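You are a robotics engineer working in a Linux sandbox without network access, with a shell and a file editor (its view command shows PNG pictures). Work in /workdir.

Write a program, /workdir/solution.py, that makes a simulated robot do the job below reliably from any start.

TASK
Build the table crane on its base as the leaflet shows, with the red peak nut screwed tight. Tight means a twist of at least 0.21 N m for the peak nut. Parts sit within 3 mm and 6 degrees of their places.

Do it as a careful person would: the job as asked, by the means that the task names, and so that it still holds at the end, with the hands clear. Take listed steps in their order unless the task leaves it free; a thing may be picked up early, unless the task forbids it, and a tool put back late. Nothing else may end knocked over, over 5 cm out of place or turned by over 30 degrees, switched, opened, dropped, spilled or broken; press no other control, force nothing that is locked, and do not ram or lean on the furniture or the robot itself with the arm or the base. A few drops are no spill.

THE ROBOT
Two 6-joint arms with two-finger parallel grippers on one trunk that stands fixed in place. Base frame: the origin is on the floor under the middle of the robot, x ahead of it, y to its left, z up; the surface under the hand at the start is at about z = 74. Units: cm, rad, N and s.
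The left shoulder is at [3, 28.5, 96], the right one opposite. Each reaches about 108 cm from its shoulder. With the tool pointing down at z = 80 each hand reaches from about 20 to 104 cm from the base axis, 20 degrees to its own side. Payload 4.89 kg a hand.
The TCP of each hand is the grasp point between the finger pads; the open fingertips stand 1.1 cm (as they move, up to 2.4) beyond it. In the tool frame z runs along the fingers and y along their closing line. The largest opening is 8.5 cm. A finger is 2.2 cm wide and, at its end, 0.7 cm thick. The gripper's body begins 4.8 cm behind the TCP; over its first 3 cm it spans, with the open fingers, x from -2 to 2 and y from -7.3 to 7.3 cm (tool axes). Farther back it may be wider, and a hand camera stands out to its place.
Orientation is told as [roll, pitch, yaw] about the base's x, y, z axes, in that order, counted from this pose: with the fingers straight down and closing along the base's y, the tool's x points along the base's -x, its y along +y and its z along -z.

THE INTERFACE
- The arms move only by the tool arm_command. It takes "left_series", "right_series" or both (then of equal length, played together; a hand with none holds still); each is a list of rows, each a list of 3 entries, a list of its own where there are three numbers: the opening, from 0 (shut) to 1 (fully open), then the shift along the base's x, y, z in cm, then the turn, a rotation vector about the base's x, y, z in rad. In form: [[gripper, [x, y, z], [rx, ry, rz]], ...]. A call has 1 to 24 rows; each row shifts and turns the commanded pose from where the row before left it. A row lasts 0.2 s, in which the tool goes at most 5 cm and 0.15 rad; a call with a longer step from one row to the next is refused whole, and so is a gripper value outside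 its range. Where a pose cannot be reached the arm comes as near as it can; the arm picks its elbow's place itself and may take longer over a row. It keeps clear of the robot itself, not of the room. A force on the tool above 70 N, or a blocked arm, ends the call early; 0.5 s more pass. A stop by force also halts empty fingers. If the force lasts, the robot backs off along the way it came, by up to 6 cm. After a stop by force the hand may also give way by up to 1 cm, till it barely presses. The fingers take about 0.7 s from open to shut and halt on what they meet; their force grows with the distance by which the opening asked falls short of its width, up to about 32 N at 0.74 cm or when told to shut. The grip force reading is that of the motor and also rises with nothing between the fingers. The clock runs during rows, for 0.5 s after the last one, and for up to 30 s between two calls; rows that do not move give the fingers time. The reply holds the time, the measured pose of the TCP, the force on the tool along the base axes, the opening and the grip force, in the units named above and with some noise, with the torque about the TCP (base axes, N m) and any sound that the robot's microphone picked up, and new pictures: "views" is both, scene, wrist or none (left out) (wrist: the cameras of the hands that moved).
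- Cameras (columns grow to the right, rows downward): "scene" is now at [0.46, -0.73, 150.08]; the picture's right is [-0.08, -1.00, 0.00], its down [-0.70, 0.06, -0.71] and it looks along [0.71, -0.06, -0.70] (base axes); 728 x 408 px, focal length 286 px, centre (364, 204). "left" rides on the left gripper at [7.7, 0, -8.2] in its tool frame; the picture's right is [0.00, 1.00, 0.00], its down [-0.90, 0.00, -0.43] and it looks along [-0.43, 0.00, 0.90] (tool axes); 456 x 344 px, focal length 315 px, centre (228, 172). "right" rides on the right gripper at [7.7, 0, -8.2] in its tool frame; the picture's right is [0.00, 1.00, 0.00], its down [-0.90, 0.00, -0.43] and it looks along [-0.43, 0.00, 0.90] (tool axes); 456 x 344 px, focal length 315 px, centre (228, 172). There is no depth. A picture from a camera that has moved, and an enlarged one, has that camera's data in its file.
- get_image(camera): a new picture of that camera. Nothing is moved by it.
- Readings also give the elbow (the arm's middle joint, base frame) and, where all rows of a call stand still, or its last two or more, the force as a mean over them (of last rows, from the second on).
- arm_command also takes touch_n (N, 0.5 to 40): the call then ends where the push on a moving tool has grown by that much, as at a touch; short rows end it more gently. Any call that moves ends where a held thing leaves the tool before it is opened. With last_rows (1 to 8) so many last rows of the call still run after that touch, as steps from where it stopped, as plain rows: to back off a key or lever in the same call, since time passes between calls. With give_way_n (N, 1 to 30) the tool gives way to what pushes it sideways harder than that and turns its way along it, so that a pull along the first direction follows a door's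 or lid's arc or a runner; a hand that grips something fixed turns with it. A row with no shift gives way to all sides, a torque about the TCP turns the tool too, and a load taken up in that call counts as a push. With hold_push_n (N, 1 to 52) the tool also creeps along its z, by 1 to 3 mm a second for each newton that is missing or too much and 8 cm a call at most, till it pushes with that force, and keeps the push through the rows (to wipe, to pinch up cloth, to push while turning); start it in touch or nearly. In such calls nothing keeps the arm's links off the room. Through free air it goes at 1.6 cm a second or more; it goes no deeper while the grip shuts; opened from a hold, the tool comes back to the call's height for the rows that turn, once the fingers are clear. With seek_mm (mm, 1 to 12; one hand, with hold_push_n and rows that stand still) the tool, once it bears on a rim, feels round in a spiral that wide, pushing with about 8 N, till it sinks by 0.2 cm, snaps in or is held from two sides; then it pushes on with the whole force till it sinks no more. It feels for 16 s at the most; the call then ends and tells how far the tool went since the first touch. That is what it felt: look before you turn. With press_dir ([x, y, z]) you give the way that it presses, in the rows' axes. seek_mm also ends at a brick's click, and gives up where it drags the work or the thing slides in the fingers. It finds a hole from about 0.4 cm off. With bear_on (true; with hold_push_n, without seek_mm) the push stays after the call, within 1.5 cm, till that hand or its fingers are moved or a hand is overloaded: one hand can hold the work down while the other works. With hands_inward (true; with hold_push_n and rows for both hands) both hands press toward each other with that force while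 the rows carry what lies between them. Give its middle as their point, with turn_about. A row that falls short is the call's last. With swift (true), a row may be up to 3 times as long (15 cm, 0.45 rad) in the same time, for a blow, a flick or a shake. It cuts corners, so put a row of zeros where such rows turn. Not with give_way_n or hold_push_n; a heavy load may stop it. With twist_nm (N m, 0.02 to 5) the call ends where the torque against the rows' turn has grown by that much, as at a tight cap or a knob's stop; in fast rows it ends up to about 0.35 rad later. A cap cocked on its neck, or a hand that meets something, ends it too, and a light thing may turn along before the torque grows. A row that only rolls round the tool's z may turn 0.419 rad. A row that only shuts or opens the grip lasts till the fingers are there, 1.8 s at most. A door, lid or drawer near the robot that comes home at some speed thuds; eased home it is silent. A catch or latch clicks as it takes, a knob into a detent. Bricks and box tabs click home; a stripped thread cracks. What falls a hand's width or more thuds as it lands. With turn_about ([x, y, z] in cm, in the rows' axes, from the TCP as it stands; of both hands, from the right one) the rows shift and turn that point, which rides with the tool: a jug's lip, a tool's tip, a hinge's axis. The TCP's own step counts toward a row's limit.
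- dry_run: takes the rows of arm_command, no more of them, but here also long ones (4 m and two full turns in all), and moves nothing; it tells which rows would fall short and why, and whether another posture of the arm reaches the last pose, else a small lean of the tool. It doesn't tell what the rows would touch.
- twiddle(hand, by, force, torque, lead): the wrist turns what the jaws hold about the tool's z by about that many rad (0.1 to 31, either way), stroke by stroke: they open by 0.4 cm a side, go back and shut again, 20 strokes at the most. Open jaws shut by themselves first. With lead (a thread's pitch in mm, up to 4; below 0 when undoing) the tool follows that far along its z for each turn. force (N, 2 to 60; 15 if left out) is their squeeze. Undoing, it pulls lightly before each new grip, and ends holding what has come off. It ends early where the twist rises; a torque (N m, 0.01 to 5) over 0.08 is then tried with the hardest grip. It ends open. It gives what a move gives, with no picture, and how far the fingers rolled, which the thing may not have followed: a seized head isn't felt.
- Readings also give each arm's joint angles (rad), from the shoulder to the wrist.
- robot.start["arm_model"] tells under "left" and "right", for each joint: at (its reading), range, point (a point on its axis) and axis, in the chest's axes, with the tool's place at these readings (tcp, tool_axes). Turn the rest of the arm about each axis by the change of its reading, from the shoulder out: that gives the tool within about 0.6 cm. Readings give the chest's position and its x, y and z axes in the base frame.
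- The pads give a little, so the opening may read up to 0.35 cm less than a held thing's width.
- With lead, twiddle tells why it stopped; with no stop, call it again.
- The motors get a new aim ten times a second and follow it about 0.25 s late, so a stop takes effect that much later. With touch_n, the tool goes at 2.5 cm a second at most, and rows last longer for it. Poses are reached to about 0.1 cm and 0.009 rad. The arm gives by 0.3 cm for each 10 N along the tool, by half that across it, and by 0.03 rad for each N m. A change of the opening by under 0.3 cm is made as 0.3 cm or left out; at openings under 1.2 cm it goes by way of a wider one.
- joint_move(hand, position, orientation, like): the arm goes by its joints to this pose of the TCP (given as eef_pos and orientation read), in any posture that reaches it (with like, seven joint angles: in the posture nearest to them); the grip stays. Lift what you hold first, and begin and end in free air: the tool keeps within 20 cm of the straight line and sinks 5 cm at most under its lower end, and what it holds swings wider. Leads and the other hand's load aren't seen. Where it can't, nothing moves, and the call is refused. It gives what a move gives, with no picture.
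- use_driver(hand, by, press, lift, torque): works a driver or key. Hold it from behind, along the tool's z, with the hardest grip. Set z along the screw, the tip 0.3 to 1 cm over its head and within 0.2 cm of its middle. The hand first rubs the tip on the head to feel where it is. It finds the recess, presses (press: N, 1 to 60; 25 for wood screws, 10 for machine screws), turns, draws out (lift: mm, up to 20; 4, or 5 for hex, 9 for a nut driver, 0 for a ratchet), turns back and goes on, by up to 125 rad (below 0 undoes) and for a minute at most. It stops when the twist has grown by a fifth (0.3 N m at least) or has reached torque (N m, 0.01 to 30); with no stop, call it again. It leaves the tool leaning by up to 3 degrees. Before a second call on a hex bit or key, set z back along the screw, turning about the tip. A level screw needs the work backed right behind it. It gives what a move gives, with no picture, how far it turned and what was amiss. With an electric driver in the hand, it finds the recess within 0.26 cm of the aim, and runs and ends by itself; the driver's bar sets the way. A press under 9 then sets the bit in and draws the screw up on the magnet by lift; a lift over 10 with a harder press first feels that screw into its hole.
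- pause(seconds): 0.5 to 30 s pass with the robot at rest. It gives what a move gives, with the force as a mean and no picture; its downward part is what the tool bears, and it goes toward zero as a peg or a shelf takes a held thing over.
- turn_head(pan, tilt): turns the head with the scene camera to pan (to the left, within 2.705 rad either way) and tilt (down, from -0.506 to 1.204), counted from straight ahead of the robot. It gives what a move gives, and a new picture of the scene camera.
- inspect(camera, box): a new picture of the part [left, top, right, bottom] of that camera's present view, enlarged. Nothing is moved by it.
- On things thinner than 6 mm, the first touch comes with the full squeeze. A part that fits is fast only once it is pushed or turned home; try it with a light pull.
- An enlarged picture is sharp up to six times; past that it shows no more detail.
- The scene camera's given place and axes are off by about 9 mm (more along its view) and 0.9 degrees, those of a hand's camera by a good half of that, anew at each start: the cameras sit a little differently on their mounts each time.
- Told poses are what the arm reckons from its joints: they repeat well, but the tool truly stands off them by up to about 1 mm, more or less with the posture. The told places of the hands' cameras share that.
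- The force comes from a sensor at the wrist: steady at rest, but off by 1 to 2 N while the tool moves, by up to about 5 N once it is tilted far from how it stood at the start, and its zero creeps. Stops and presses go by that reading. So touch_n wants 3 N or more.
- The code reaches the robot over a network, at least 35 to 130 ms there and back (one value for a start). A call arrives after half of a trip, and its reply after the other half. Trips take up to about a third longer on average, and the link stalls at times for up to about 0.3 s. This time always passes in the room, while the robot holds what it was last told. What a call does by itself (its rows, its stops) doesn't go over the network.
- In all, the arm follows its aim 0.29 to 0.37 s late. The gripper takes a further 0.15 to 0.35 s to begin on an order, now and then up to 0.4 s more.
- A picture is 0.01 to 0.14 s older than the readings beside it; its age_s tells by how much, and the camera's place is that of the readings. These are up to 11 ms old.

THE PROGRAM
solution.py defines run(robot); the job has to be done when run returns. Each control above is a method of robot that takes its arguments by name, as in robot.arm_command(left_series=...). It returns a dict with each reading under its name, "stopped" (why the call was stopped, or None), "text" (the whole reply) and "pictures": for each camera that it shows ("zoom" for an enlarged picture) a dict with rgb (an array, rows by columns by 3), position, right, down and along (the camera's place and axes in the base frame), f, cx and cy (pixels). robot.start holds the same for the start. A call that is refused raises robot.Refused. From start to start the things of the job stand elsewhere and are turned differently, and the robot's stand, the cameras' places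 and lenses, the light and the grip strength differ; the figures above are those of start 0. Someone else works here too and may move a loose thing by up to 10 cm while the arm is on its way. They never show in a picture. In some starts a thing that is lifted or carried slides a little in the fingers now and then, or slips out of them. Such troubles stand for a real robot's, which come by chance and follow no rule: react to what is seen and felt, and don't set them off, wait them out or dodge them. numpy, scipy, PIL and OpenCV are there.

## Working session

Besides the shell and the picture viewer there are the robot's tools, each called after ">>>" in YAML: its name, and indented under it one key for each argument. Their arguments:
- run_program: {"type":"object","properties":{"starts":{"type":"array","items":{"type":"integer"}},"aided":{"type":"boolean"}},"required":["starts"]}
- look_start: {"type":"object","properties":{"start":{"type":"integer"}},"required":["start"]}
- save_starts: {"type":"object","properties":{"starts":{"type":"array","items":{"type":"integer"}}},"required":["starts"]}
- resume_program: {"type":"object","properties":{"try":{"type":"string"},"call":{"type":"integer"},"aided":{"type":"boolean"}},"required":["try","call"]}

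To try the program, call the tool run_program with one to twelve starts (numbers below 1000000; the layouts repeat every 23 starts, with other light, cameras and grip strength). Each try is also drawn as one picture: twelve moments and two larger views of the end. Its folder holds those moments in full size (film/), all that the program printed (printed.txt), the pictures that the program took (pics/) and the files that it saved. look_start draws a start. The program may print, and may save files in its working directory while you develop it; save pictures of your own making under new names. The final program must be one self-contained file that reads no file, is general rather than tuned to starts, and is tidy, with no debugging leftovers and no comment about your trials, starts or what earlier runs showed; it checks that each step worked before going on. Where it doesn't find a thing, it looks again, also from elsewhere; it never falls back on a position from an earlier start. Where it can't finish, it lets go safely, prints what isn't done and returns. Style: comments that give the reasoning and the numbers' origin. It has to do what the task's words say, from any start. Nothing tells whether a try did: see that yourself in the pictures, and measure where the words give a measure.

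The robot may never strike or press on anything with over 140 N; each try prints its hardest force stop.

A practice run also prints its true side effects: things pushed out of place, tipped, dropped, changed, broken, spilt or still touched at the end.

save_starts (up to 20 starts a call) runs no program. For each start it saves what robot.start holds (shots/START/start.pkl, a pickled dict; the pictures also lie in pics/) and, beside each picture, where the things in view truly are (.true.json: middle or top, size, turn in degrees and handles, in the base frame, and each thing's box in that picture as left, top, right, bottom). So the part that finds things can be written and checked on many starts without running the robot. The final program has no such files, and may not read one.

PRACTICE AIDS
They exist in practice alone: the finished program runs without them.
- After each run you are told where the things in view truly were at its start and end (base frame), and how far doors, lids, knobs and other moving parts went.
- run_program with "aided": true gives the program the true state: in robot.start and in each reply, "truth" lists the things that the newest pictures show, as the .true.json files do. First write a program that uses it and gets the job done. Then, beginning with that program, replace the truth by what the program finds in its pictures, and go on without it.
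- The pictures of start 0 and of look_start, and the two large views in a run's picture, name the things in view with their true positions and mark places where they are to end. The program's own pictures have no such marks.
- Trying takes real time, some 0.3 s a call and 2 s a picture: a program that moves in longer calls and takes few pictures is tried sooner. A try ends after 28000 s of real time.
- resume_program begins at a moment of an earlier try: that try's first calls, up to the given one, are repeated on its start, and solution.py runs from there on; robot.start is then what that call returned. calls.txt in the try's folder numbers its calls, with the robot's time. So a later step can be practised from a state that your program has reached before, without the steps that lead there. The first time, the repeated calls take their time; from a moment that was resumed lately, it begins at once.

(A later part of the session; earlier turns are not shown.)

```bash
cd /workdir && cat src/j_build.py
```

```text
# ----------------------------------------------------------------- building

GENTLE = 30        # slows a straight move to 0.8 cm a second, so that a touch stops it within 0.2 cm
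PITCH_MM = 1.25    # of the nut's thread, from how far it sinks in a turn
TORQUE = .27       # the task asks for 0.21 N m; the reading is off by up to 0.03
PATIENCE = 70      # the pieces of work and weighted troubles allowed for one step; picking up a fallen part takes about 5


class Builder:
    def __init__(self, robot):
        self.robot = robot
        # The last two come from a search that is left with nothing to choose from; a new look is the cure for that, too.
        self.mishaps = (Trouble, robot.Refused, ValueError, cv2.error)
        self.hands = [Hand(robot, side) for side in ('left', 'right')]
        self.world = World(74.)
        self.watcher = Watcher(self.world, self.hands)
        self.planner = Planner(self.world, self.hands)
        self.tight = False
        self.aim = np.eye(4)    # the tool pose at which a hand was last to take or seat a part
        self.unsure_at = None   # a point round which the table needs a new look
        self.crane_unsure = False

    def build(self):
        """Does the next thing that needs doing, until all is done or one step has taken too much."""
        world, effort = self.world, collections.Counter()
        while True:
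            number = len(world.crane)
            if effort[number] > PATIENCE:
                raise Stuck('step %d went wrong too often' % number)
            if self.tight and number <= NUT:
                raise Stuck('the tower has fallen with the jib screwed on')
            try:
                if not number:
                    self.watcher.get_bearings(.4 * math.sin(effort[0]))
                    self.unsure_at = world.crane[0].middle if self.watcher.missing() else None
                elif self.work():
                    return
            except self.mishaps as trouble:
                isinstance(trouble, Trouble) or note('CRASH', *__import__('traceback').format_exc().splitlines()[-9:])
                print('Step %d: %s.' % (number, trouble))
                effort[number] += getattr(trouble, 'weight', Trouble.weight)
                self.take_stock(trouble)
            effort[number] += 1

    def take_stock(self, trouble):
        """Notes what a trouble means for the steps that follow."""
        tool = self.watcher.active.tool
        if isinstance(trouble, Dropped):
            self.forget(trouble.thing)
            # The hand stops up to 7 cm beyond where the part left it.
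            self.crane_unsure = any(length((part.middle - self.unsure_at)[:2]) < part.shape.radius + 8
                                    for part in self.world.crane[1:])
        elif not isinstance(trouble, Changed):
            self.planner.failed.append(self.aim)
        if self.unsure_at is None:
            self.unsure_at = (self.aim if apart(self.aim, tool)[0] < 15 else tool)[:3, 3]

    def forget(self, thing):
        self.unsure_at = thing.middle
        self.world.things = self.world.others(thing)

    def work(self):
        """Does one piece of work.  Gives whether the crane is finished."""
        world, watcher = self.world, self.watcher
        if watcher.active.holds:
            self.put_down(watcher.active, self.planner.way_down(watcher.active))
        elif self.crane_unsure:
            self.crane_unsure = False
            watcher.audit()
        elif self.unsure_at is not None:
            point, self.unsure_at = self.unsure_at, None
            watcher.look_round(point)
        elif len(world.crane) > NUT and not self.tight:
            self.tighten()
            self.square_up()
        elif not world.step:
            self.square_up()
            return True
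        elif not any(world.adopt(thing) for thing in world.loose()):
            self.carry(self.planner.next_move())
        return False

    def carry(self, move):
        note('move', move.hand.side, move.thing.shape.name, move.final, move.cost, move.grip.pitch / DEG, tilts(move.pick) / DEG, 'pinch' * (move.place is None))
        hand = move.hand
        self.take(move)
        if move.thing is self.world.crane[0]:
            self.slide(hand, move.place[:3, 3] - move.pick[:3, 3])
        elif move.place is None or move.final and hand.gap > move.grip.width + .12:
            # A part that reads too wide has jammed askew between the pads.  Like a pinched one, it needs a new grip.
            self.put_down(hand, self.planner.way_down(hand))
        elif move.final:
            self.draw_in(hand, shifted(move.place, (self.world.step.depth + 1) * UP))
            self.put_in(hand, move.place)
        else:
            self.draw_in(hand, shifted(move.place, LIFT * UP))
            self.put_down(hand, move.place)

    def draw_in(self, hand, place):
        """A part isn't lifted high at the table's edge, where a fall would lose it; it is first taken farther in."""
        leg = self.planner.way_in(hand, place) if hand.holds.resting and hand.holds.bottom < self.world.table + .5 else None
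        note('draw in', self.world.risk(hand.holds.shape, hand.holds.middle[None]), leg is not None and leg[-1, :3, 3] - leg[0, :3, 3])
        if leg is not None and hand.follow([line(hand.tool, leg[0]), leg], 2):
            raise Trouble('the %s hand was held up on its way in from the edge' % hand.side)

    def take(self, move):
        """Looks at a part from close by, goes round it, grips it and checks the grip's width."""
        world, watcher, hand, thing, grip = self.world, self.watcher, move.hand, move.thing, move.grip
        name, planned, self.aim = thing.shape.name, thing.pose, move.pick
        watcher.go(hand, watcher.vantage(hand, move.pick, grip.open, thing, apply(move.pick, [[0, 0, 1]])[0], (6, 9)), grip.open)
        views = [hand.look()]
        if watcher.refit(thing, views) is False and not thing.vague:
            self.lose(thing)
            raise Changed('the %s is no longer where it was' % name)
        if watcher.strike_missing(views, thing):
            raise Changed('a part beside the %s is no longer where it was' % name)
        pick = thing.pose @ inverse(planned) @ move.pick
        if not self.suits(hand, pick, grip.open, world.others(thing)):
            raise Trouble('the %s lies otherwise than planned' % name)
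        self.go_round(hand, pick, name)
        hand.set_gap(0)
        note('gap', hand.gap, grip.width)
        # The gap tells a part's width to within 0.06 cm; the cab's and the counterweights' sides differ by only 0.2.
        error = abs(hand.gap - grip.width)
        twins = [T for T in (thing.pose @ thing.shape.lookalikes)[1:]
                 if abs(np.ptp(apply(T, thing.shape.corners) @ pick[:3, 1]) - hand.gap) < error - .06]
        if hand.gap > EMPTY and (move.place is None or error < .35 and not (twins and error > .13)):
            hand.holds, hand.width, hand.origin = thing, hand.gap, hand.tool
            # The closing pads centre the part and square it to themselves; the rest of what the hand missed its aim by remains.
            miss = inverse(pick) @ hand.tool
            miss = pose(miss[:3, 3] * [1, 0, 1], turn(turn_vector(miss[:3, :3]) * [0, 1, 0]))
            hand.grip = inverse(thing.pose) @ hand.tool if move.place is None else grip.tool @ miss
            hand.centred = hand.middle
            return
        hand.set_gap(max(grip.open, hand.gap + 2 * SLACK))
        hand.straight(backed(hand.tool, LIFT))
        if twins and error < .5:
            sights = watcher.sights(views, thing)
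            thing.pose = world.lay(thing.shape, max(twins, key=lambda T: judge(thing.shape, T, sights)[0])).pose
        else:
            self.lose(thing)
        raise Trouble('the %s is not as wide between the fingers as it should be' % name)

    def lose(self, thing):
        """Has a part looked for anew."""
        if thing in self.world.crane:
            self.crane_unsure = True
        else:
            self.forget(thing)

    def go_round(self, hand, tool, name):
        """Lowers the open fingers round a part, ready to stop at a touch."""
        above = backed(tool, LIFT)
        way = find_way(self.world, hand.arm, hand.tool, above, hand.gap, self.world.things)
        # Feeling for a touch makes the hand slow, so a long way is gone without.
        if not way or len(way) > 1:
            self.watcher.go(hand, above)
            way = []
        stopped = hand.follow(way + [line(above if way else hand.tool, tool)], touch_n=5)
        note('at pick', stopped, hand.tool[:3, 3] - tool[:3, 3])
        if apart(hand.tool, tool)[0] > .3:
            hand.straight(backed(hand.tool, LIFT))
            raise Trouble('the hand did not get round the %s: %s' % (name, stopped))

    def suits(self, hand, T, gap, things):
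        """Whether a hand can take up a pose, to within the models' doubt."""
        return hand.arm.spare(T[None])[0] > .1 and self.world.hand_room(hand.arm, T[None], gap, things)[0] > -.05

    def let_go(self, hand):
        hand.holds = None
        hand.set_gap(hand.width + 2 * SLACK)

    def look_back(self, hand, thing):
        """Draws the open hand away from a part and looks at it."""
        gap = hand.opening * FULL_GAP
        self.watcher.go(hand, self.watcher.vantage(hand, hand.tool, gap, thing, thing.middle, (6, 9)), lift=LIFT)
        return hand.look()

    def check_grip(self, hand, view):
        """Measures how the part sits in the fingers, where it may have slid or turned.  Gives whether that was clear."""
        watcher, thing = self.watcher, hand.holds
        sights = watcher.sights([view], thing)
        for last in (False, True):
            score, T = find_in_hand(thing.shape, thing.pose, sights)
            distance, angle = apart(T, thing.pose)
            note('in hand', thing.shape.name, score, *delta(hand.tool, T @ hand.grip), hand.gap)
            if last or score > GOOD and distance + 2 * angle < .18:
                break
            # Edges behind the part can feign a slide, so a second view with another background has to bear it out.
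            watcher.go(hand, watcher.backdrop(hand), lift=LIFT)
            sights[0].view = copy.copy(view)
            sights[0].view.tool = hand.tool
            sights = watcher.sights([hand.look()], thing) + sights
        if score > GOOD:
            thing.pose, hand.grip = T, inverse(T) @ hand.tool
        return score > GOOD

    def put_down(self, hand, place):
        """Sets the held part on the table, with the tool about at place."""
        world, watcher, thing = self.world, self.watcher, hand.holds
        goal, self.aim = place @ inverse(hand.grip), place
        watcher.go(hand, shifted(place, LIFT * UP), lift=LIFT)
        view = hand.look()
        if watcher.strike_missing([view], thing):
            self.unsure_at = place[:3, 3]
        clear = self.check_grip(hand, view)
        # A part that has turned in the fingers is levelled again, as far as the hand has room.
        if self.suits(hand, goal @ hand.grip, hand.width + 2 * SLACK, world.others(thing)):
            place = goal @ hand.grip
        if sum(apart(hand.tool, shifted(place, LIFT * UP))) > .3:
            watcher.go(hand, shifted(place, LIFT * UP))
        hand.straight(shifted(place, -.6 * UP), GENTLE / 1.5, touch_n=3)
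        note('down', hand.tool[:3, 3] - place[:3, 3])
        if clear and thing.bottom > Thing(thing.shape, goal).bottom + .8:
            hand.straight(shifted(hand.tool, LIFT * UP))
            world.spots = world.spots[np.linalg.norm(world.spots - thing.middle[:2], axis=1) > 8]
            raise Changed('something is in the way where the %s was to be set down' % thing.shape.name)
        self.let_go(hand)
        laid = world.lay(thing.shape, thing.pose)
        thing.pose, thing.resting, thing.vague = laid.pose, laid.resting, False
        if not watcher.refit(thing, [self.look_back(hand, thing)]) or not thing.resting:
            self.forget(thing)

    def slide(self, hand, shift):
        """Slides the gripped base over the table."""
        base, before = hand.holds, self.world.crane[0].pose
        try:
            hand.straight(shifted(hand.tool, shift), 8)
        except Dropped:
            print('The base has slipped out of the fingers.')
        self.let_go(hand)
        after, base.pose = upright(base.pose, self.world.table), before
        self.world.shift(base, after)
        self.crane_unsure = not self.watcher.check_built(base, self.watcher.sights([self.look_back(hand, base)], base))

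    def put_in(self, hand, place):
        """Takes the held part to its place on the crane, seats it, lets go and checks that it sits."""
        world, watcher, thing, step = self.world, self.watcher, hand.holds, self.world.step
        below, clear, lift, self.aim = world.crane[step.on], step.depth + .7, LIFT, place
        # Of the part's poses that are alike, the one that will match its seat is kept.
        hand.grip = inverse(thing.shape.likest(inverse(hand.grip), inverse(place) @ world.place))
        thing.pose = hand.tool @ inverse(hand.grip)
        # A top that gives way takes its places outward, so a part that is eased in had better err to that side.
        outward = unit((world.place - world.crane[0].pose)[:3, 3] * [1, 1, 0]) * (not step.push)

        def goal(height=0.):
            return shifted(world.place @ hand.grip, height * UP)

        # The chamfers take up about 0.15 cm.  After a miss the hand feels round by that much: most of all along the pads,
        # where the part's place in the fingers is known least well.
        for along, across in ((0, 0), (.15, 0), (-.15, 0), (0, .12), (0, -.12), (.3, 0), (-.3, 0)):
            # A part that has slid on the way may hang 3 cm lower, so the first stop is well above its place.
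            above = watcher.vantage(hand, goal(clear - LIFT), hand.gap, below, world.place[:3, 3], (6.5, 9.5))
            watcher.go(hand, above, lift=lift)
            sights, lift = [], 0
            for last in (False, True):
                view = hand.look()
                sights += watcher.sights([view], below)
                seen = watcher.check_built(below, sights)
                if seen is False or last and seen is None and below is world.crane[0]:
                    self.crane_unsure = True
                    raise Changed('the %s is not where it was' % below.shape.name)
                gauge = last and not step.push and Gauge(world, view)
                hidden = last and world.blocks_view(hand.tool[None], world.others(thing))[0]
                if not hidden and not self.check_grip(hand, view):
                    raise Trouble('it is not clear how the %s sits in the fingers' % step.name)
                if hand.slipped:
                    raise Changed('the %s has slipped too far in the fingers' % step.name)
                if not all(self.suits(hand, goal(h), hand.width + gap, world.others(thing))
                           for h, gap in ((0, 0), (0, SLACK), (clear, 0))):
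                    raise Trouble('as the %s sits in the fingers, the hand has no room at its place' % step.name)
                y = goal()[:3, 1]
                x = unit(np.cross(y, UP))
                tool = shifted(goal(), along * math.copysign(1, x @ outward) * x + across * y + .04 * outward)
                watcher.go(hand, shifted(tool, clear * UP))
            note('above', hand.tool[:3, 3] - tool[:3, 3])
            if self.ease_in(hand, step, tool, gauge) if gauge else self.push_in(hand, step, tool):
                break
            # A tower that has tipped is let back slowly.
            hand.straight(shifted(hand.tool, UP), GENTLE)
            hand.straight(shifted(tool, clear * UP), 4)
        else:
            raise Trouble('the %s does not go in' % step.name)
        self.let_go(hand)
        thing.pose = shifted(world.place, THREAD * UP * (step.name == 'nut'))
        if step.name != 'nut':
            self.check_seated(hand, thing, below)
        if not world.adopt(thing):
            raise Trouble('the %s does not sit in its place' % step.name)

    def push_in(self, hand, step, tool):
        """Lowers the held part until the tool is at this pose or meets the step's force.  Gives whether it went all the way."""
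        # The arm gives by 0.3 cm for each 10 N, so it aims that much lower, and by 0.2 cm more for the doubt in height.
        end = THREAD * (step.name == 'nut')
        hand.straight(shifted(tool, (end - .2 - .03 * step.push) * UP), GENTLE, touch_n=step.push)
        note('push', hand.tool[:3, 3] - tool[:3, 3])
        return hand.tool[2, 3] - tool[2, 3] < end + SEATED

    def ease_in(self, hand, step, tool, gauge):
        """Lowers a part to just above its seat.  Gives whether it went in.

        Beside the tower's axis the crane's top tips before the wrist feels a push.  So the part stops 0.35 cm past each
        point where it could catch, and the camera has to show that the top hasn't given way by nearly as much.
        """
        # The hook's swivel meets the hole 3.65 cm above the seat.  Its plug may press the long jib all the way without harm.
        hook, most = step.name == 'hook', min(.22, gauge.lever * 4 * DEG)
        for height in (3.3, .05) if hook else (step.depth - .35, .15):
            stopped = hand.straight(shifted(tool, height * UP), GENTLE, touch_n=3)
            shift = gauge.read(hand.look())
            note('ease', height, stopped, hand.tool[:3, 3] - tool[:3, 3])
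            if hook and height < 1 and not stopped and shift is not None and -shift[2] > most:
                # The jib ducks under 0.1 N, too little for the plug's chamfer to work.  Led round in a shrinking spiral,
                # the plug passes over the hole, and the jib rises round it.
                t = np.linspace(0, 1, 23)
                spiral = apply(spin(6 * math.pi * t), [.25 * gauge.outward])[:, 0] * (1 - t[:, None])
                stopped = hand.rows([(shift, np.zeros(3)) for shift in np.diff(spiral, axis=0, prepend=0, append=0)], touch_n=3)
                shift = gauge.read(hand.look())
                note('spiral', stopped, hand.tool[:3, 3] - tool[:3, 3])
            if stopped or shift is None or -shift[2] > most:
                return False
            # Where the part has pushed the top aside, the hand takes that back, or the tower would rock when let go.
            tool = shifted(tool, -shift * [1, 1, 0] * (length(shift[:2]) > .08))
        if length(shift) > .1:
            hand.straight(shifted(hand.tool, -shift), GENTLE)
        return True

    def check_seated(self, hand, thing, below):
        """Looks how a part that was just let go sits; in doubt, again from both sides."""
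        world, watcher, pushed = self.world, self.watcher, self.world.step.push
        views = [self.look_back(hand, thing)]
        # A part that was only eased in may lean in its pocket, which hardly shows along the jib.
        if not pushed:
            views += watcher.look_along(hand, thing.middle, world.place[:3, 1])
        for last, doubt, reaches in ((False, [.1, .1, .3, .03, .03, .05], (.3, .15, .1)),
                                     (True, LEANING / 3, (1, .7, .5, .3, .15, .1))):
            watcher.check_built(below, watcher.sights(views, below))
            sights = watcher.sights(views, thing)
            T = fit(thing.shape, world.place, sights, doubt, reaches)
            score = judge(thing.shape, T, sights, True)[0]
            rival = (0, T) if pushed else find_leaning(thing.shape, world.place, sights)
            note('rival', score, rival[0], lean(rival[1]) / DEG)
            if rival[0] > score + .05:
                score, T = rival
            note('seated', thing.shape.name, score, judge(thing.shape, T, sights, True)[1], *delta(world.place, T))
            if last or score > GOOD + .1 and world.sits(thing.shape, T):
                break
            views += watcher.look_at(hand, thing.middle, 22, (1.3, .3), (-1.3, .3))
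        thing.pose, thing.resting = T, False
        if score < GOOD:
            self.forget(thing)
            self.crane_unsure = True
            raise Changed('the %s is not to be seen in its place' % thing.shape.name)

    def reach_nut(self):
        """Brings open fingers round the nut's ring from straight above."""
        world, watcher, (jib, nut) = self.world, self.watcher, self.world.crane[JIB:NUT + 1]
        options = self.planner.options(nut.shape, nut.pose, world.others(nut), LIFT, .01)
        own = np.array([grip.cost for grip in nut.shape.grips])
        hand = min(self.hands, key=lambda h: (options[h][0] + own).min() - (h is watcher.active))
        k = (options[hand][0] + own).argmin()
        if np.isinf(options[hand][0][k]):
            raise Stuck('no hand reaches the nut')
        self.aim, grip, before = options[hand][1][k], nut.shape.grips[k], nut.pose
        watcher.go(hand, shifted(self.aim, 5 * UP), grip.open)
        if watcher.check_built(jib, watcher.sights([hand.look()], jib)) is False:
            self.crane_unsure = True
            raise Changed('the jib is not where it was')
        self.go_round(hand, shifted(self.aim, (nut.pose - before)[:3, 3] * [1, 1, 0]), 'nut')
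        hand.width = grip.width
        return hand

    def tighten(self):
        """Screws the nut down until the twist rises, and checks that it is then on its seat."""
        world, watcher, hand = self.world, self.watcher, self.watcher.active
        jib, nut = world.crane[JIB:NUT + 1]
        if length(hand.tool[:3, 3] - nut.middle) > 2 or tilts(hand.tool) > 3 * DEG:
            hand = self.reach_nut()
        above_nut = hand.tool[2, 3] - nut.pose[2, 3]
        # The thread takes about 38 rad.  The wrist drifts as it twiddles, so it is centred again every 9 rad.
        for _ in range(7):
            hand.straight(pose(nut.pose[:3, 3] + above_nut * UP, swing(hand.tool[:3, 2], -UP) @ hand.tool[:3, :3]), 4)
            reply = hand.read(self.robot.twiddle(hand=hand.side, by=9., lead=PITCH_MM, torque=TORQUE))
            hand.opening = hand.gap / FULL_GAP
            views, seat_z = [hand.look()], seat(STEPS[NUT - 1], jib.pose)[2, 3]
            nut.pose = upright(nut.pose, max(nut.pose[2, 3] - reply['fingers rolled'] * PITCH_MM / 20 / math.pi, seat_z))
            if watcher.check_built(nut, watcher.sights(views, nut)) is False:
                world.crane = world.crane[:NUT]
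                self.forget(nut)
                raise Changed('the nut is not on its stud')
            height = nut.pose[2, 3] - seat_z
            note('twiddle', reply['stopped'], reply['fingers rolled'], height, reply[hand.side + '_torque'], hand.tool[:3, 3] - nut.pose[:3, 3])
            if 'torque' in (reply['stopped'] or ''):
                self.tight = height < SEATED
                if self.tight:
                    nut.pose = seat(STEPS[NUT - 1], jib.pose)
                    break
                # It binds above its seat, so it is eased by a quarter turn to let it settle.
                hand.read(self.robot.twiddle(hand=hand.side, by=-1.5))
        hand.straight(shifted(hand.tool, LIFT * UP))
        if not self.tight:
            raise Stuck('the nut does not get tight')

    def square_up(self):
        """Checks the crane and turns the jib back in line with the base: tightening twists the tower by its joints' play."""
        world, (base, jib) = self.world, (self.world.crane[0], self.world.crane[JIB])
        for last in (False, False, True):
            self.watcher.audit()
            twist = heading(inverse(base.pose) @ jib.pose)
            note('twist', twist / DEG, (inverse(base.pose) @ jib.pose)[:3, 3], turn_vector((inverse(base.pose) @ jib.pose)[:3, :3]) / DEG)
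            # 0.4 degrees are 1.2 mm at the jib's tip.
            if abs(twist) < .4 * DEG or last:
                return
            hand = self.reach_nut()
            hand.set_gap(0)
            # The pads take up 0.2 degrees.  The twist limit is far under what would undo the nut.
            back = turn(-(twist + math.copysign(.2 * DEG, twist)) * UP)
            hand.straight(turned_about(hand.tool, jib.pose[:3, 3], back), 8, twist_nm=.1)
            self.let_go(hand)
            hand.straight(shifted(hand.tool, LIFT * UP))
            deck = world.crane[JIB - 1]
            world.shift(deck, turned_about(deck.pose, jib.pose[:3, 3], turn(-twist * UP)))

    def withdraw(self):
        """Sets down what is in the fingers, at worst where the hand is, and takes the hands away from the table."""
        hand = self.watcher.active
        for last in (False, False, True):
            try:
                if hand.holds and last:
                    hand.straight(shifted(hand.tool, (self.world.table - hand.holds.bottom) * UP), 10, touch_n=3)
                    self.let_go(hand)
                elif hand.holds:
                    self.put_down(hand, self.planner.way_down(hand))
                self.watcher.go(hand, hand.rest, lift=LIFT)
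                return
            except self.mishaps as trouble:
                print('Drawing back: %s.' % trouble)


def run(robot):
    builder = Builder(robot)
    try:
        builder.build()
        print('The crane is built and its nut is tight.')
    except Trouble as trouble:
        left = [step.name for step in STEPS[max(len(builder.world.crane) - 1, 0):]]
        print('Gave up: %s. Not built in: %s. The nut is %s.'
              % (trouble, ', '.join(left) or 'nothing', 'tight' if builder.tight else 'not tight'))
    builder.withdraw()
```

```bash
cd /workdir && cat src/d_world.py src/e_hand.py
```

```text
# ------------------------------------------------- the table and what is on it

class Step:
    """One part of the crane: its kind, the earlier part that takes it, and its place in that part's frame."""

    def __init__(self, name, on, at, depth, push):
        self.name, self.on, self.at = name, on, np.array(at, float)
        self.depth = depth    # how far it slides from the first possible touch to its seat
        self.push = push      # the force to seat it with; none beside the tower's axis, where 1 N would tip the tower


# The leaflet's order.  The base is part 0; its x runs along the jib, its FRONT stripe is at -y.
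# Winch, cab and hook share one picture.  The hook comes last of them, as it needs the others' weight to balance it.
STEPS = [Step('slab', 0, (5.8, 0, 1), 2.8, 12), Step('slab', 0, (-5.8, 0, 1), 2.8, 12),
         Step('slab', 0, (5.8, 0, 2.6), 1.2, 12), Step('slab', 0, (-5.8, 0, 2.6), 1.2, 12),
         Step('mast', 0, (0, 0, 1.6), 1.2, 12), Step('mast', 5, (0, 0, 5.4), 1.2, 10), Step('mast', 6, (0, 0, 5.4), 1.2, 10),
         Step('deck', 7, (0, 0, 5.4), 1.2, 10), Step('jib', 8, (0, 0, 2.3), 3.2, 8), Step('nut', 9, (0, 0, 2.2), 1, 3),
         Step('winch', 9, (-5.7, 0, .4), .8, 0), Step('cab', 8, (0, -3.9, 2.3), 1, 0), Step('hook', 9, (17.5, 0, 1), 5, 0),
         Step('counterweight', 9, (-8.95, 0, .4), .8, 0), Step('counterweight', 9, (-10.75, 0, .4), .8, 0)]
COUNTS = collections.Counter(['base', 'stand'] + [step.name for step in STEPS])
MAST, JIB, NUT = 5, 9, 10    # the numbers in the crane of the first mast, the jib and the nut
SEATED = .35                 # under half of the shallowest fit's depth
THREAD = .75                 # the nut meets its thread this far above its seat


def heading(T):
    return math.atan2(T[1, 0], T[0, 0])


def upright(T, z=None):
    """A pose without its lean; at another height, if one is given."""
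    return shifted(spin(heading(T)), np.r_[T[:2, 3], T[2, 3] if z is None else z])


def seat(step, below):
    """A step's pose on the part below: upright, whatever that part's slight lean."""
    return shifted(spin(heading(below)), apply(below, step.at[None])[0])


def last_turn(shape):
    """The number of the last step that could want a part of this kind."""
    return max(number for number, step in enumerate(STEPS, 1) if step.name == shape.name)


class Thing:
    """One part, where it is believed to be."""

    def __init__(self, shape, T, resting=True):
        self.shape, self.pose = shape, T
        self.resting = resting    # it lies flat on the table or in its place, as against leaning on something
        self.vague = False        # its pose is a guess, or a proper grip on it keeps failing

    @property
    def bottom(self):
        return apply(self.pose, self.shape.corners)[:, 2].min()

    @property
    def middle(self):
        return apply(self.pose, self.shape.middle[None])[0]

    @property
    def balls(self):
        return apply(self.pose, self.shape.balls[:, :3])[None], self.shape.balls[:, 3]


class World:
    def __init__(self, table):
        self.table = table
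        self.kit = make_kit()
        self.things = []
        self.crane = []                  # the base and the parts built on it, in order
        self.steps = STEPS
        self.spots = np.zeros((0, 2))    # places on the table where a part may be set down
        self.insets = 0 * CELLS[..., 0]  # for each cell, how far it lies inside the table's edge

    def begin(self, base):
        """Starts the crane.  The counterweight farther from the robot goes in first: the fingers then lean away from it."""
        self.crane = [base]
        self.steps = STEPS if base.pose[0, 0] > 0 else STEPS[:-2] + STEPS[:-3:-1]

    def risk(self, shape, points):
        """By how much a part that fell at these points could overrun the table's edge."""
        i, j = np.clip(2 * (points[:, :2] - CELLS[0, 0]), 0, np.subtract(self.insets.shape, 1)).round().astype(int).T
        return np.maximum(shape.stray - self.insets[i, j], 0)

    def all(self, name):
        return [t for t in self.things if t.shape.name == name]

    def loose(self, name=None):
        return [t for t in self.things if t.shape.grips and t not in self.crane and name in (None, t.shape.name)]

    def others(self, *things):
        return [t for t in self.things if t not in things]

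    def foreseen(self, base=None):
        """The whole crane as it will stand; on the base where it is, or on one at another pose."""
        parts = list(self.crane) if base is None else [Thing(self.kit['base'], base)]
        for step in self.steps[len(parts) - 1:]:
            parts.append(Thing(self.kit[step.name], seat(step, parts[step.on].pose)))
        return parts

    @property
    def step(self):
        """The step that comes next; None once all are done."""
        return self.steps[len(self.crane) - 1] if 0 < len(self.crane) <= len(STEPS) else None

    @property
    def place(self):
        return seat(self.step, self.crane[self.step.on].pose)

    def sits(self, shape, T):
        """Whether a part at T is the next step's and sits in its place."""
        T, place = shape.likest(T, self.place), self.place
        aside, height = length(T[:2, 3] - place[:2, 3]), T[2, 3] - place[2, 3]
        askew = lean(T) if shape.round else apart(T, place)[1]
        return (shape.name == self.step.name and askew < 5 * DEG and aside < SEATED
                and -SEATED < height < SEATED + THREAD * (shape.name == 'nut'))

    def adopt(self, thing):
        """Counts a part as built in, if it sits in the next step's place.  Gives whether it does."""
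        if not self.sits(thing.shape, thing.pose):
            return False
        name, T = thing.shape.name, thing.shape.likest(thing.pose, self.place)
        # The jib hangs a little askew until the nut is tight; the other parts sit level.
        thing.pose = T if name == 'jib' else upright(T, None if name == 'nut' else self.place[2, 3])
        thing.resting = True
        self.crane.append(thing)
        return True

    def lay(self, shape, T):
        """A loose part at T.  If that is about one of its rests on the table, it is set right on the table."""
        T = shape.likest(T, np.eye(4))
        # A round part's rests are listed for its x side.
        thing = Thing(shape, T @ spin(math.atan2(-T[2, 1], -T[2, 0])) if shape.round else T)
        down = min(shape.downs.reshape(-1, 3) @ thing.pose[:3, :3].T, key=lambda down: down[2])
        thing.resting = down[2] < -math.cos(5 * DEG) and abs(thing.bottom - self.table) < .35
        if thing.resting:
            thing.pose = turned_about(thing.pose, thing.middle, swing(down, -UP))
            thing.pose = shifted(thing.pose, (self.table - thing.bottom) * UP)
        return thing

    def awkward(self):
        """The loose parts that lean or lie on something, or are where the crane is to stand; the topmost first."""
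        crane = self.foreseen()
        things = [t for t in self.loose() if t.vague or not t.resting or self.part_room(t, crane[:last_turn(t.shape) + 1]) < .3]
        return sorted(things, key=lambda t: -t.bottom - .5 * t.middle[2])

    def shift(self, thing, T):
        """Gives a thing a new pose, and takes along what is built on it."""
        change, thing.pose = T @ inverse(thing.pose), T
        for step, part in zip(self.steps, self.crane[1:]):
            if self.crane[step.on] is thing:
                self.shift(part, change @ part.pose)

    def room(self, points, radii, things, floor=0.):
        """For each set of balls (sets x balls x 3): its distance, up to 3 cm, from the things and a floor over the table."""
        # The table's height is known best of all, so room above it counts double.
        room = np.minimum(2 * (points[..., 2] - radii - self.table - np.reshape(floor, (-1, 1))) - .15, 3)
        for thing in things:
            near = np.linalg.norm(points - thing.middle, axis=-1) < thing.shape.radius + radii + 3
            if near.any():
                prisms = thing.shape.prisms
                local = apply(inverse(thing.pose), points[near])[:, None] - prisms[:, :3]
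                distance = prism_distance(local, prisms[:, 3:6], prisms[:, 6]).min(1)
                room[near] = np.minimum(room[near], distance - np.broadcast_to(radii, near.shape)[near])
        return room.min(-1)

    def part_room(self, thing, things):
        return self.room(*thing.balls, things, -9)[0]

    def hand_room(self, arm, tools, gap, things, load=None, floor=0.):
        """The least room round the arm and its load (balls in the tool frame) for each tool pose."""
        if len(tools) > 200:
            floors = np.resize(floor, len(tools))
            return np.concatenate([self.hand_room(arm, tools[k:k + 200], gap, things, load, floors[k:k + 200])
                                   for k in range(0, len(tools), 200)])
        balls = hand_balls(gap) if load is None else np.vstack([hand_balls(gap), load])
        centres, radii = arm.balls(tools)
        points, radii = np.concatenate([apply(tools, balls[:, :3]), centres], 1), np.r_[balls[:, 3], radii + .7]
        # The waiting arm fills what is behind, outside and above its hand, whose open fingers stand out by up to 8 cm.
        off = np.maximum((points * arm.mirror - REST * [1, -1, 1]) * [1, 1, -1], 0)
        return np.minimum(self.room(points, radii, things, floor), (np.linalg.norm(off, axis=2) - radii - 8).min(1))

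    def blocks_view(self, tools, things):
        """For each tool pose, whether something stands between the hand's camera and the pads."""
        sight_line = np.linspace(CAMERA, [2, 0, 0], 9)
        return self.room(apply(tools, sight_line), np.full(9, .3), things) < .5


def carried(shape, tool_in_part):
    """The balls of a held part, in the tool frame."""
    return np.c_[apply(inverse(tool_in_part), shape.balls[:, :3]), shape.balls[:, 3]]


# ------------------------------------------------------------------- a hand

ROW_CM, ROW_RAD = 4.6, .138    # a little under what a row may do
EMPTY = .4                     # fingers that read less than this hold nothing


def line(A, B):
    """Poses from A to B, finely spaced, along a straight line and about one axis."""
    distance, angle = apart(A, B)
    t = np.linspace(0, 1, int(max(distance / .5, angle / .015)) + 2)[:, None]
    R = turn(t * turn_vector(B[:3, :3] @ A[:3, :3].T)) @ A[:3, :3]
    return pose(A[:3, 3] * (1 - t) + B[:3, 3] * t, R)


def row_poses(leg, slow=1.):
    """Picks the rows' ends from finely spaced poses.  The first and last row are short: the arm lags and would cut corners."""
    turns = np.linalg.norm(turn_vector(leg[1:, :3, :3] @ np.swapaxes(leg[:-1, :3, :3], 1, 2)), axis=1)
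    shifts = np.linalg.norm(np.diff(leg[:, :3, 3], axis=0), axis=1)
    clock = np.r_[0, np.cumsum(np.maximum(shifts / ROW_CM, turns / ROW_RAD) * slow + 1e-9)]
    if clock[-1] < .35:
        return leg[-1:]
    shares = np.r_[.35, np.ones(max(0, math.ceil(clock[-1] - .7))), .35]
    poses = []
    for at in np.interp(np.cumsum(shares) / shares.sum() * clock[-1], clock, np.arange(len(leg))):
        i = min(int(at), len(leg) - 2)
        A, B, t = leg[i], leg[i + 1], at - i
        poses.append(pose(A[:3, 3] * (1 - t) + B[:3, 3] * t, turn(t * turn_vector(B[:3, :3] @ A[:3, :3].T)) @ A[:3, :3]))
    return np.array(poses)


class Hand:
    def __init__(self, robot, side):
        self.robot, self.side = robot, side
        self.arm = Arm(robot.start, side)
        self.rest = self.arm.tools(REST[None] * self.arm.mirror, -UP[None], np.zeros(1))[0]
        self.opening = 1.
        self.holds = None    # the part in the fingers
        self.grip = None     # the tool's pose in that part's frame
        self.width = 0.      # the part's width between the pads
        self.origin = None   # the tool pose at which the part was taken
        self.centred = None  # where the part's middle then was, in the tool frame
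        self.offset = np.zeros(3)    # from its told position to the true one
        self.read(robot.start)
        picture = robot.start['pictures'][side]
        # Pixel centres lie half a pixel off the told coordinates.
        self.lens = picture['f'], np.array([picture['cx'], picture['cy']]) - .5, np.array(picture['rgb'].shape[1::-1])
        axes = Rotation.from_matrix(np.array([picture[k] for k in ('right', 'down', 'along')]).T).as_matrix()
        self.mount = inverse(self.tool) @ pose(picture['position'], axes)
        self.white = np.full(3, 150, np.float32)    # what the table's green last made of white

    def look(self):
        rgb = self.robot.get_image(camera=self.side)['pictures'][self.side]['rgb']
        return View(self, self.tool, self.gap).expose(rgb)

    def read(self, reply):
        R = Rotation.from_euler('xyz', reply[self.side + '_orientation']).as_matrix()
        self.tool = pose(reply[self.side + '_eef_pos'] + self.offset, R @ FINGERS_DOWN)
        self.gap = reply[self.side + '_finger_gap']
        if self.holds:
            self.holds.pose = self.tool @ inverse(self.grip)
        return reply

    def rows(self, rows, **options):
        """Runs rows of (shift, turn); tells why they were stopped, if they were."""
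        series = [[self.opening, [float(x) for x in shift], [float(x) for x in angle]] for shift, angle in rows]
        reply = self.read(self.robot.arm_command(**{self.side + '_series': series}, **options))
        reply['stopped'] and note('stop', reply['stopped'][16:], reply[self.side + '_wrist_force'])
        if self.holds and (self.gap < EMPTY or 'left the tool' in (reply['stopped'] or '')):
            thing, self.holds = self.holds, None
            raise Dropped(thing)
        return reply['stopped']

    def follow(self, legs, slow=1., **options):
        """Moves along the legs.  A row of rest at the end lets the arm settle on its aim."""
        poses = np.concatenate([row_poses(leg, slow) for leg in legs] + [legs[-1][-1:]])
        before = np.concatenate([legs[0][:1], poses[:-1]])
        rows = list(zip(poses[:, :3, 3] - before[:, :3, 3],
                        turn_vector(poses[:, :3, :3] @ np.swapaxes(before[:, :3, :3], 1, 2))))
        for part in np.array_split(np.arange(len(rows)), math.ceil(len(rows) / 24)):
            stopped = self.rows([rows[i] for i in part], **options)
            if stopped:
                return stopped
        return None

    def straight(self, T, slow=1., **options):
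        return self.follow([line(self.tool, T)], slow, **options)

    @property
    def load(self):
        return carried(self.holds.shape, self.grip) if self.holds else None

    @property
    def middle(self):
        """The held part's middle, in the tool frame."""
        return apply(inverse(self.grip), self.holds.shape.middle[None])[0]

    @property
    def slipped(self):
        """Whether the pads have only a corner of the part left, or have caught a thinner end of it."""
        return length(self.middle - self.centred) > 1.5 or self.gap < self.width - .3

    def set_gap(self, gap):
        """Sets the fingers and waits for them.  A gap of 0 grips with full force."""
        opening = min(gap / FULL_GAP, 1.)
        if opening != self.opening:
            self.opening = opening
            self.rows([(np.zeros(3), np.zeros(3))])
```

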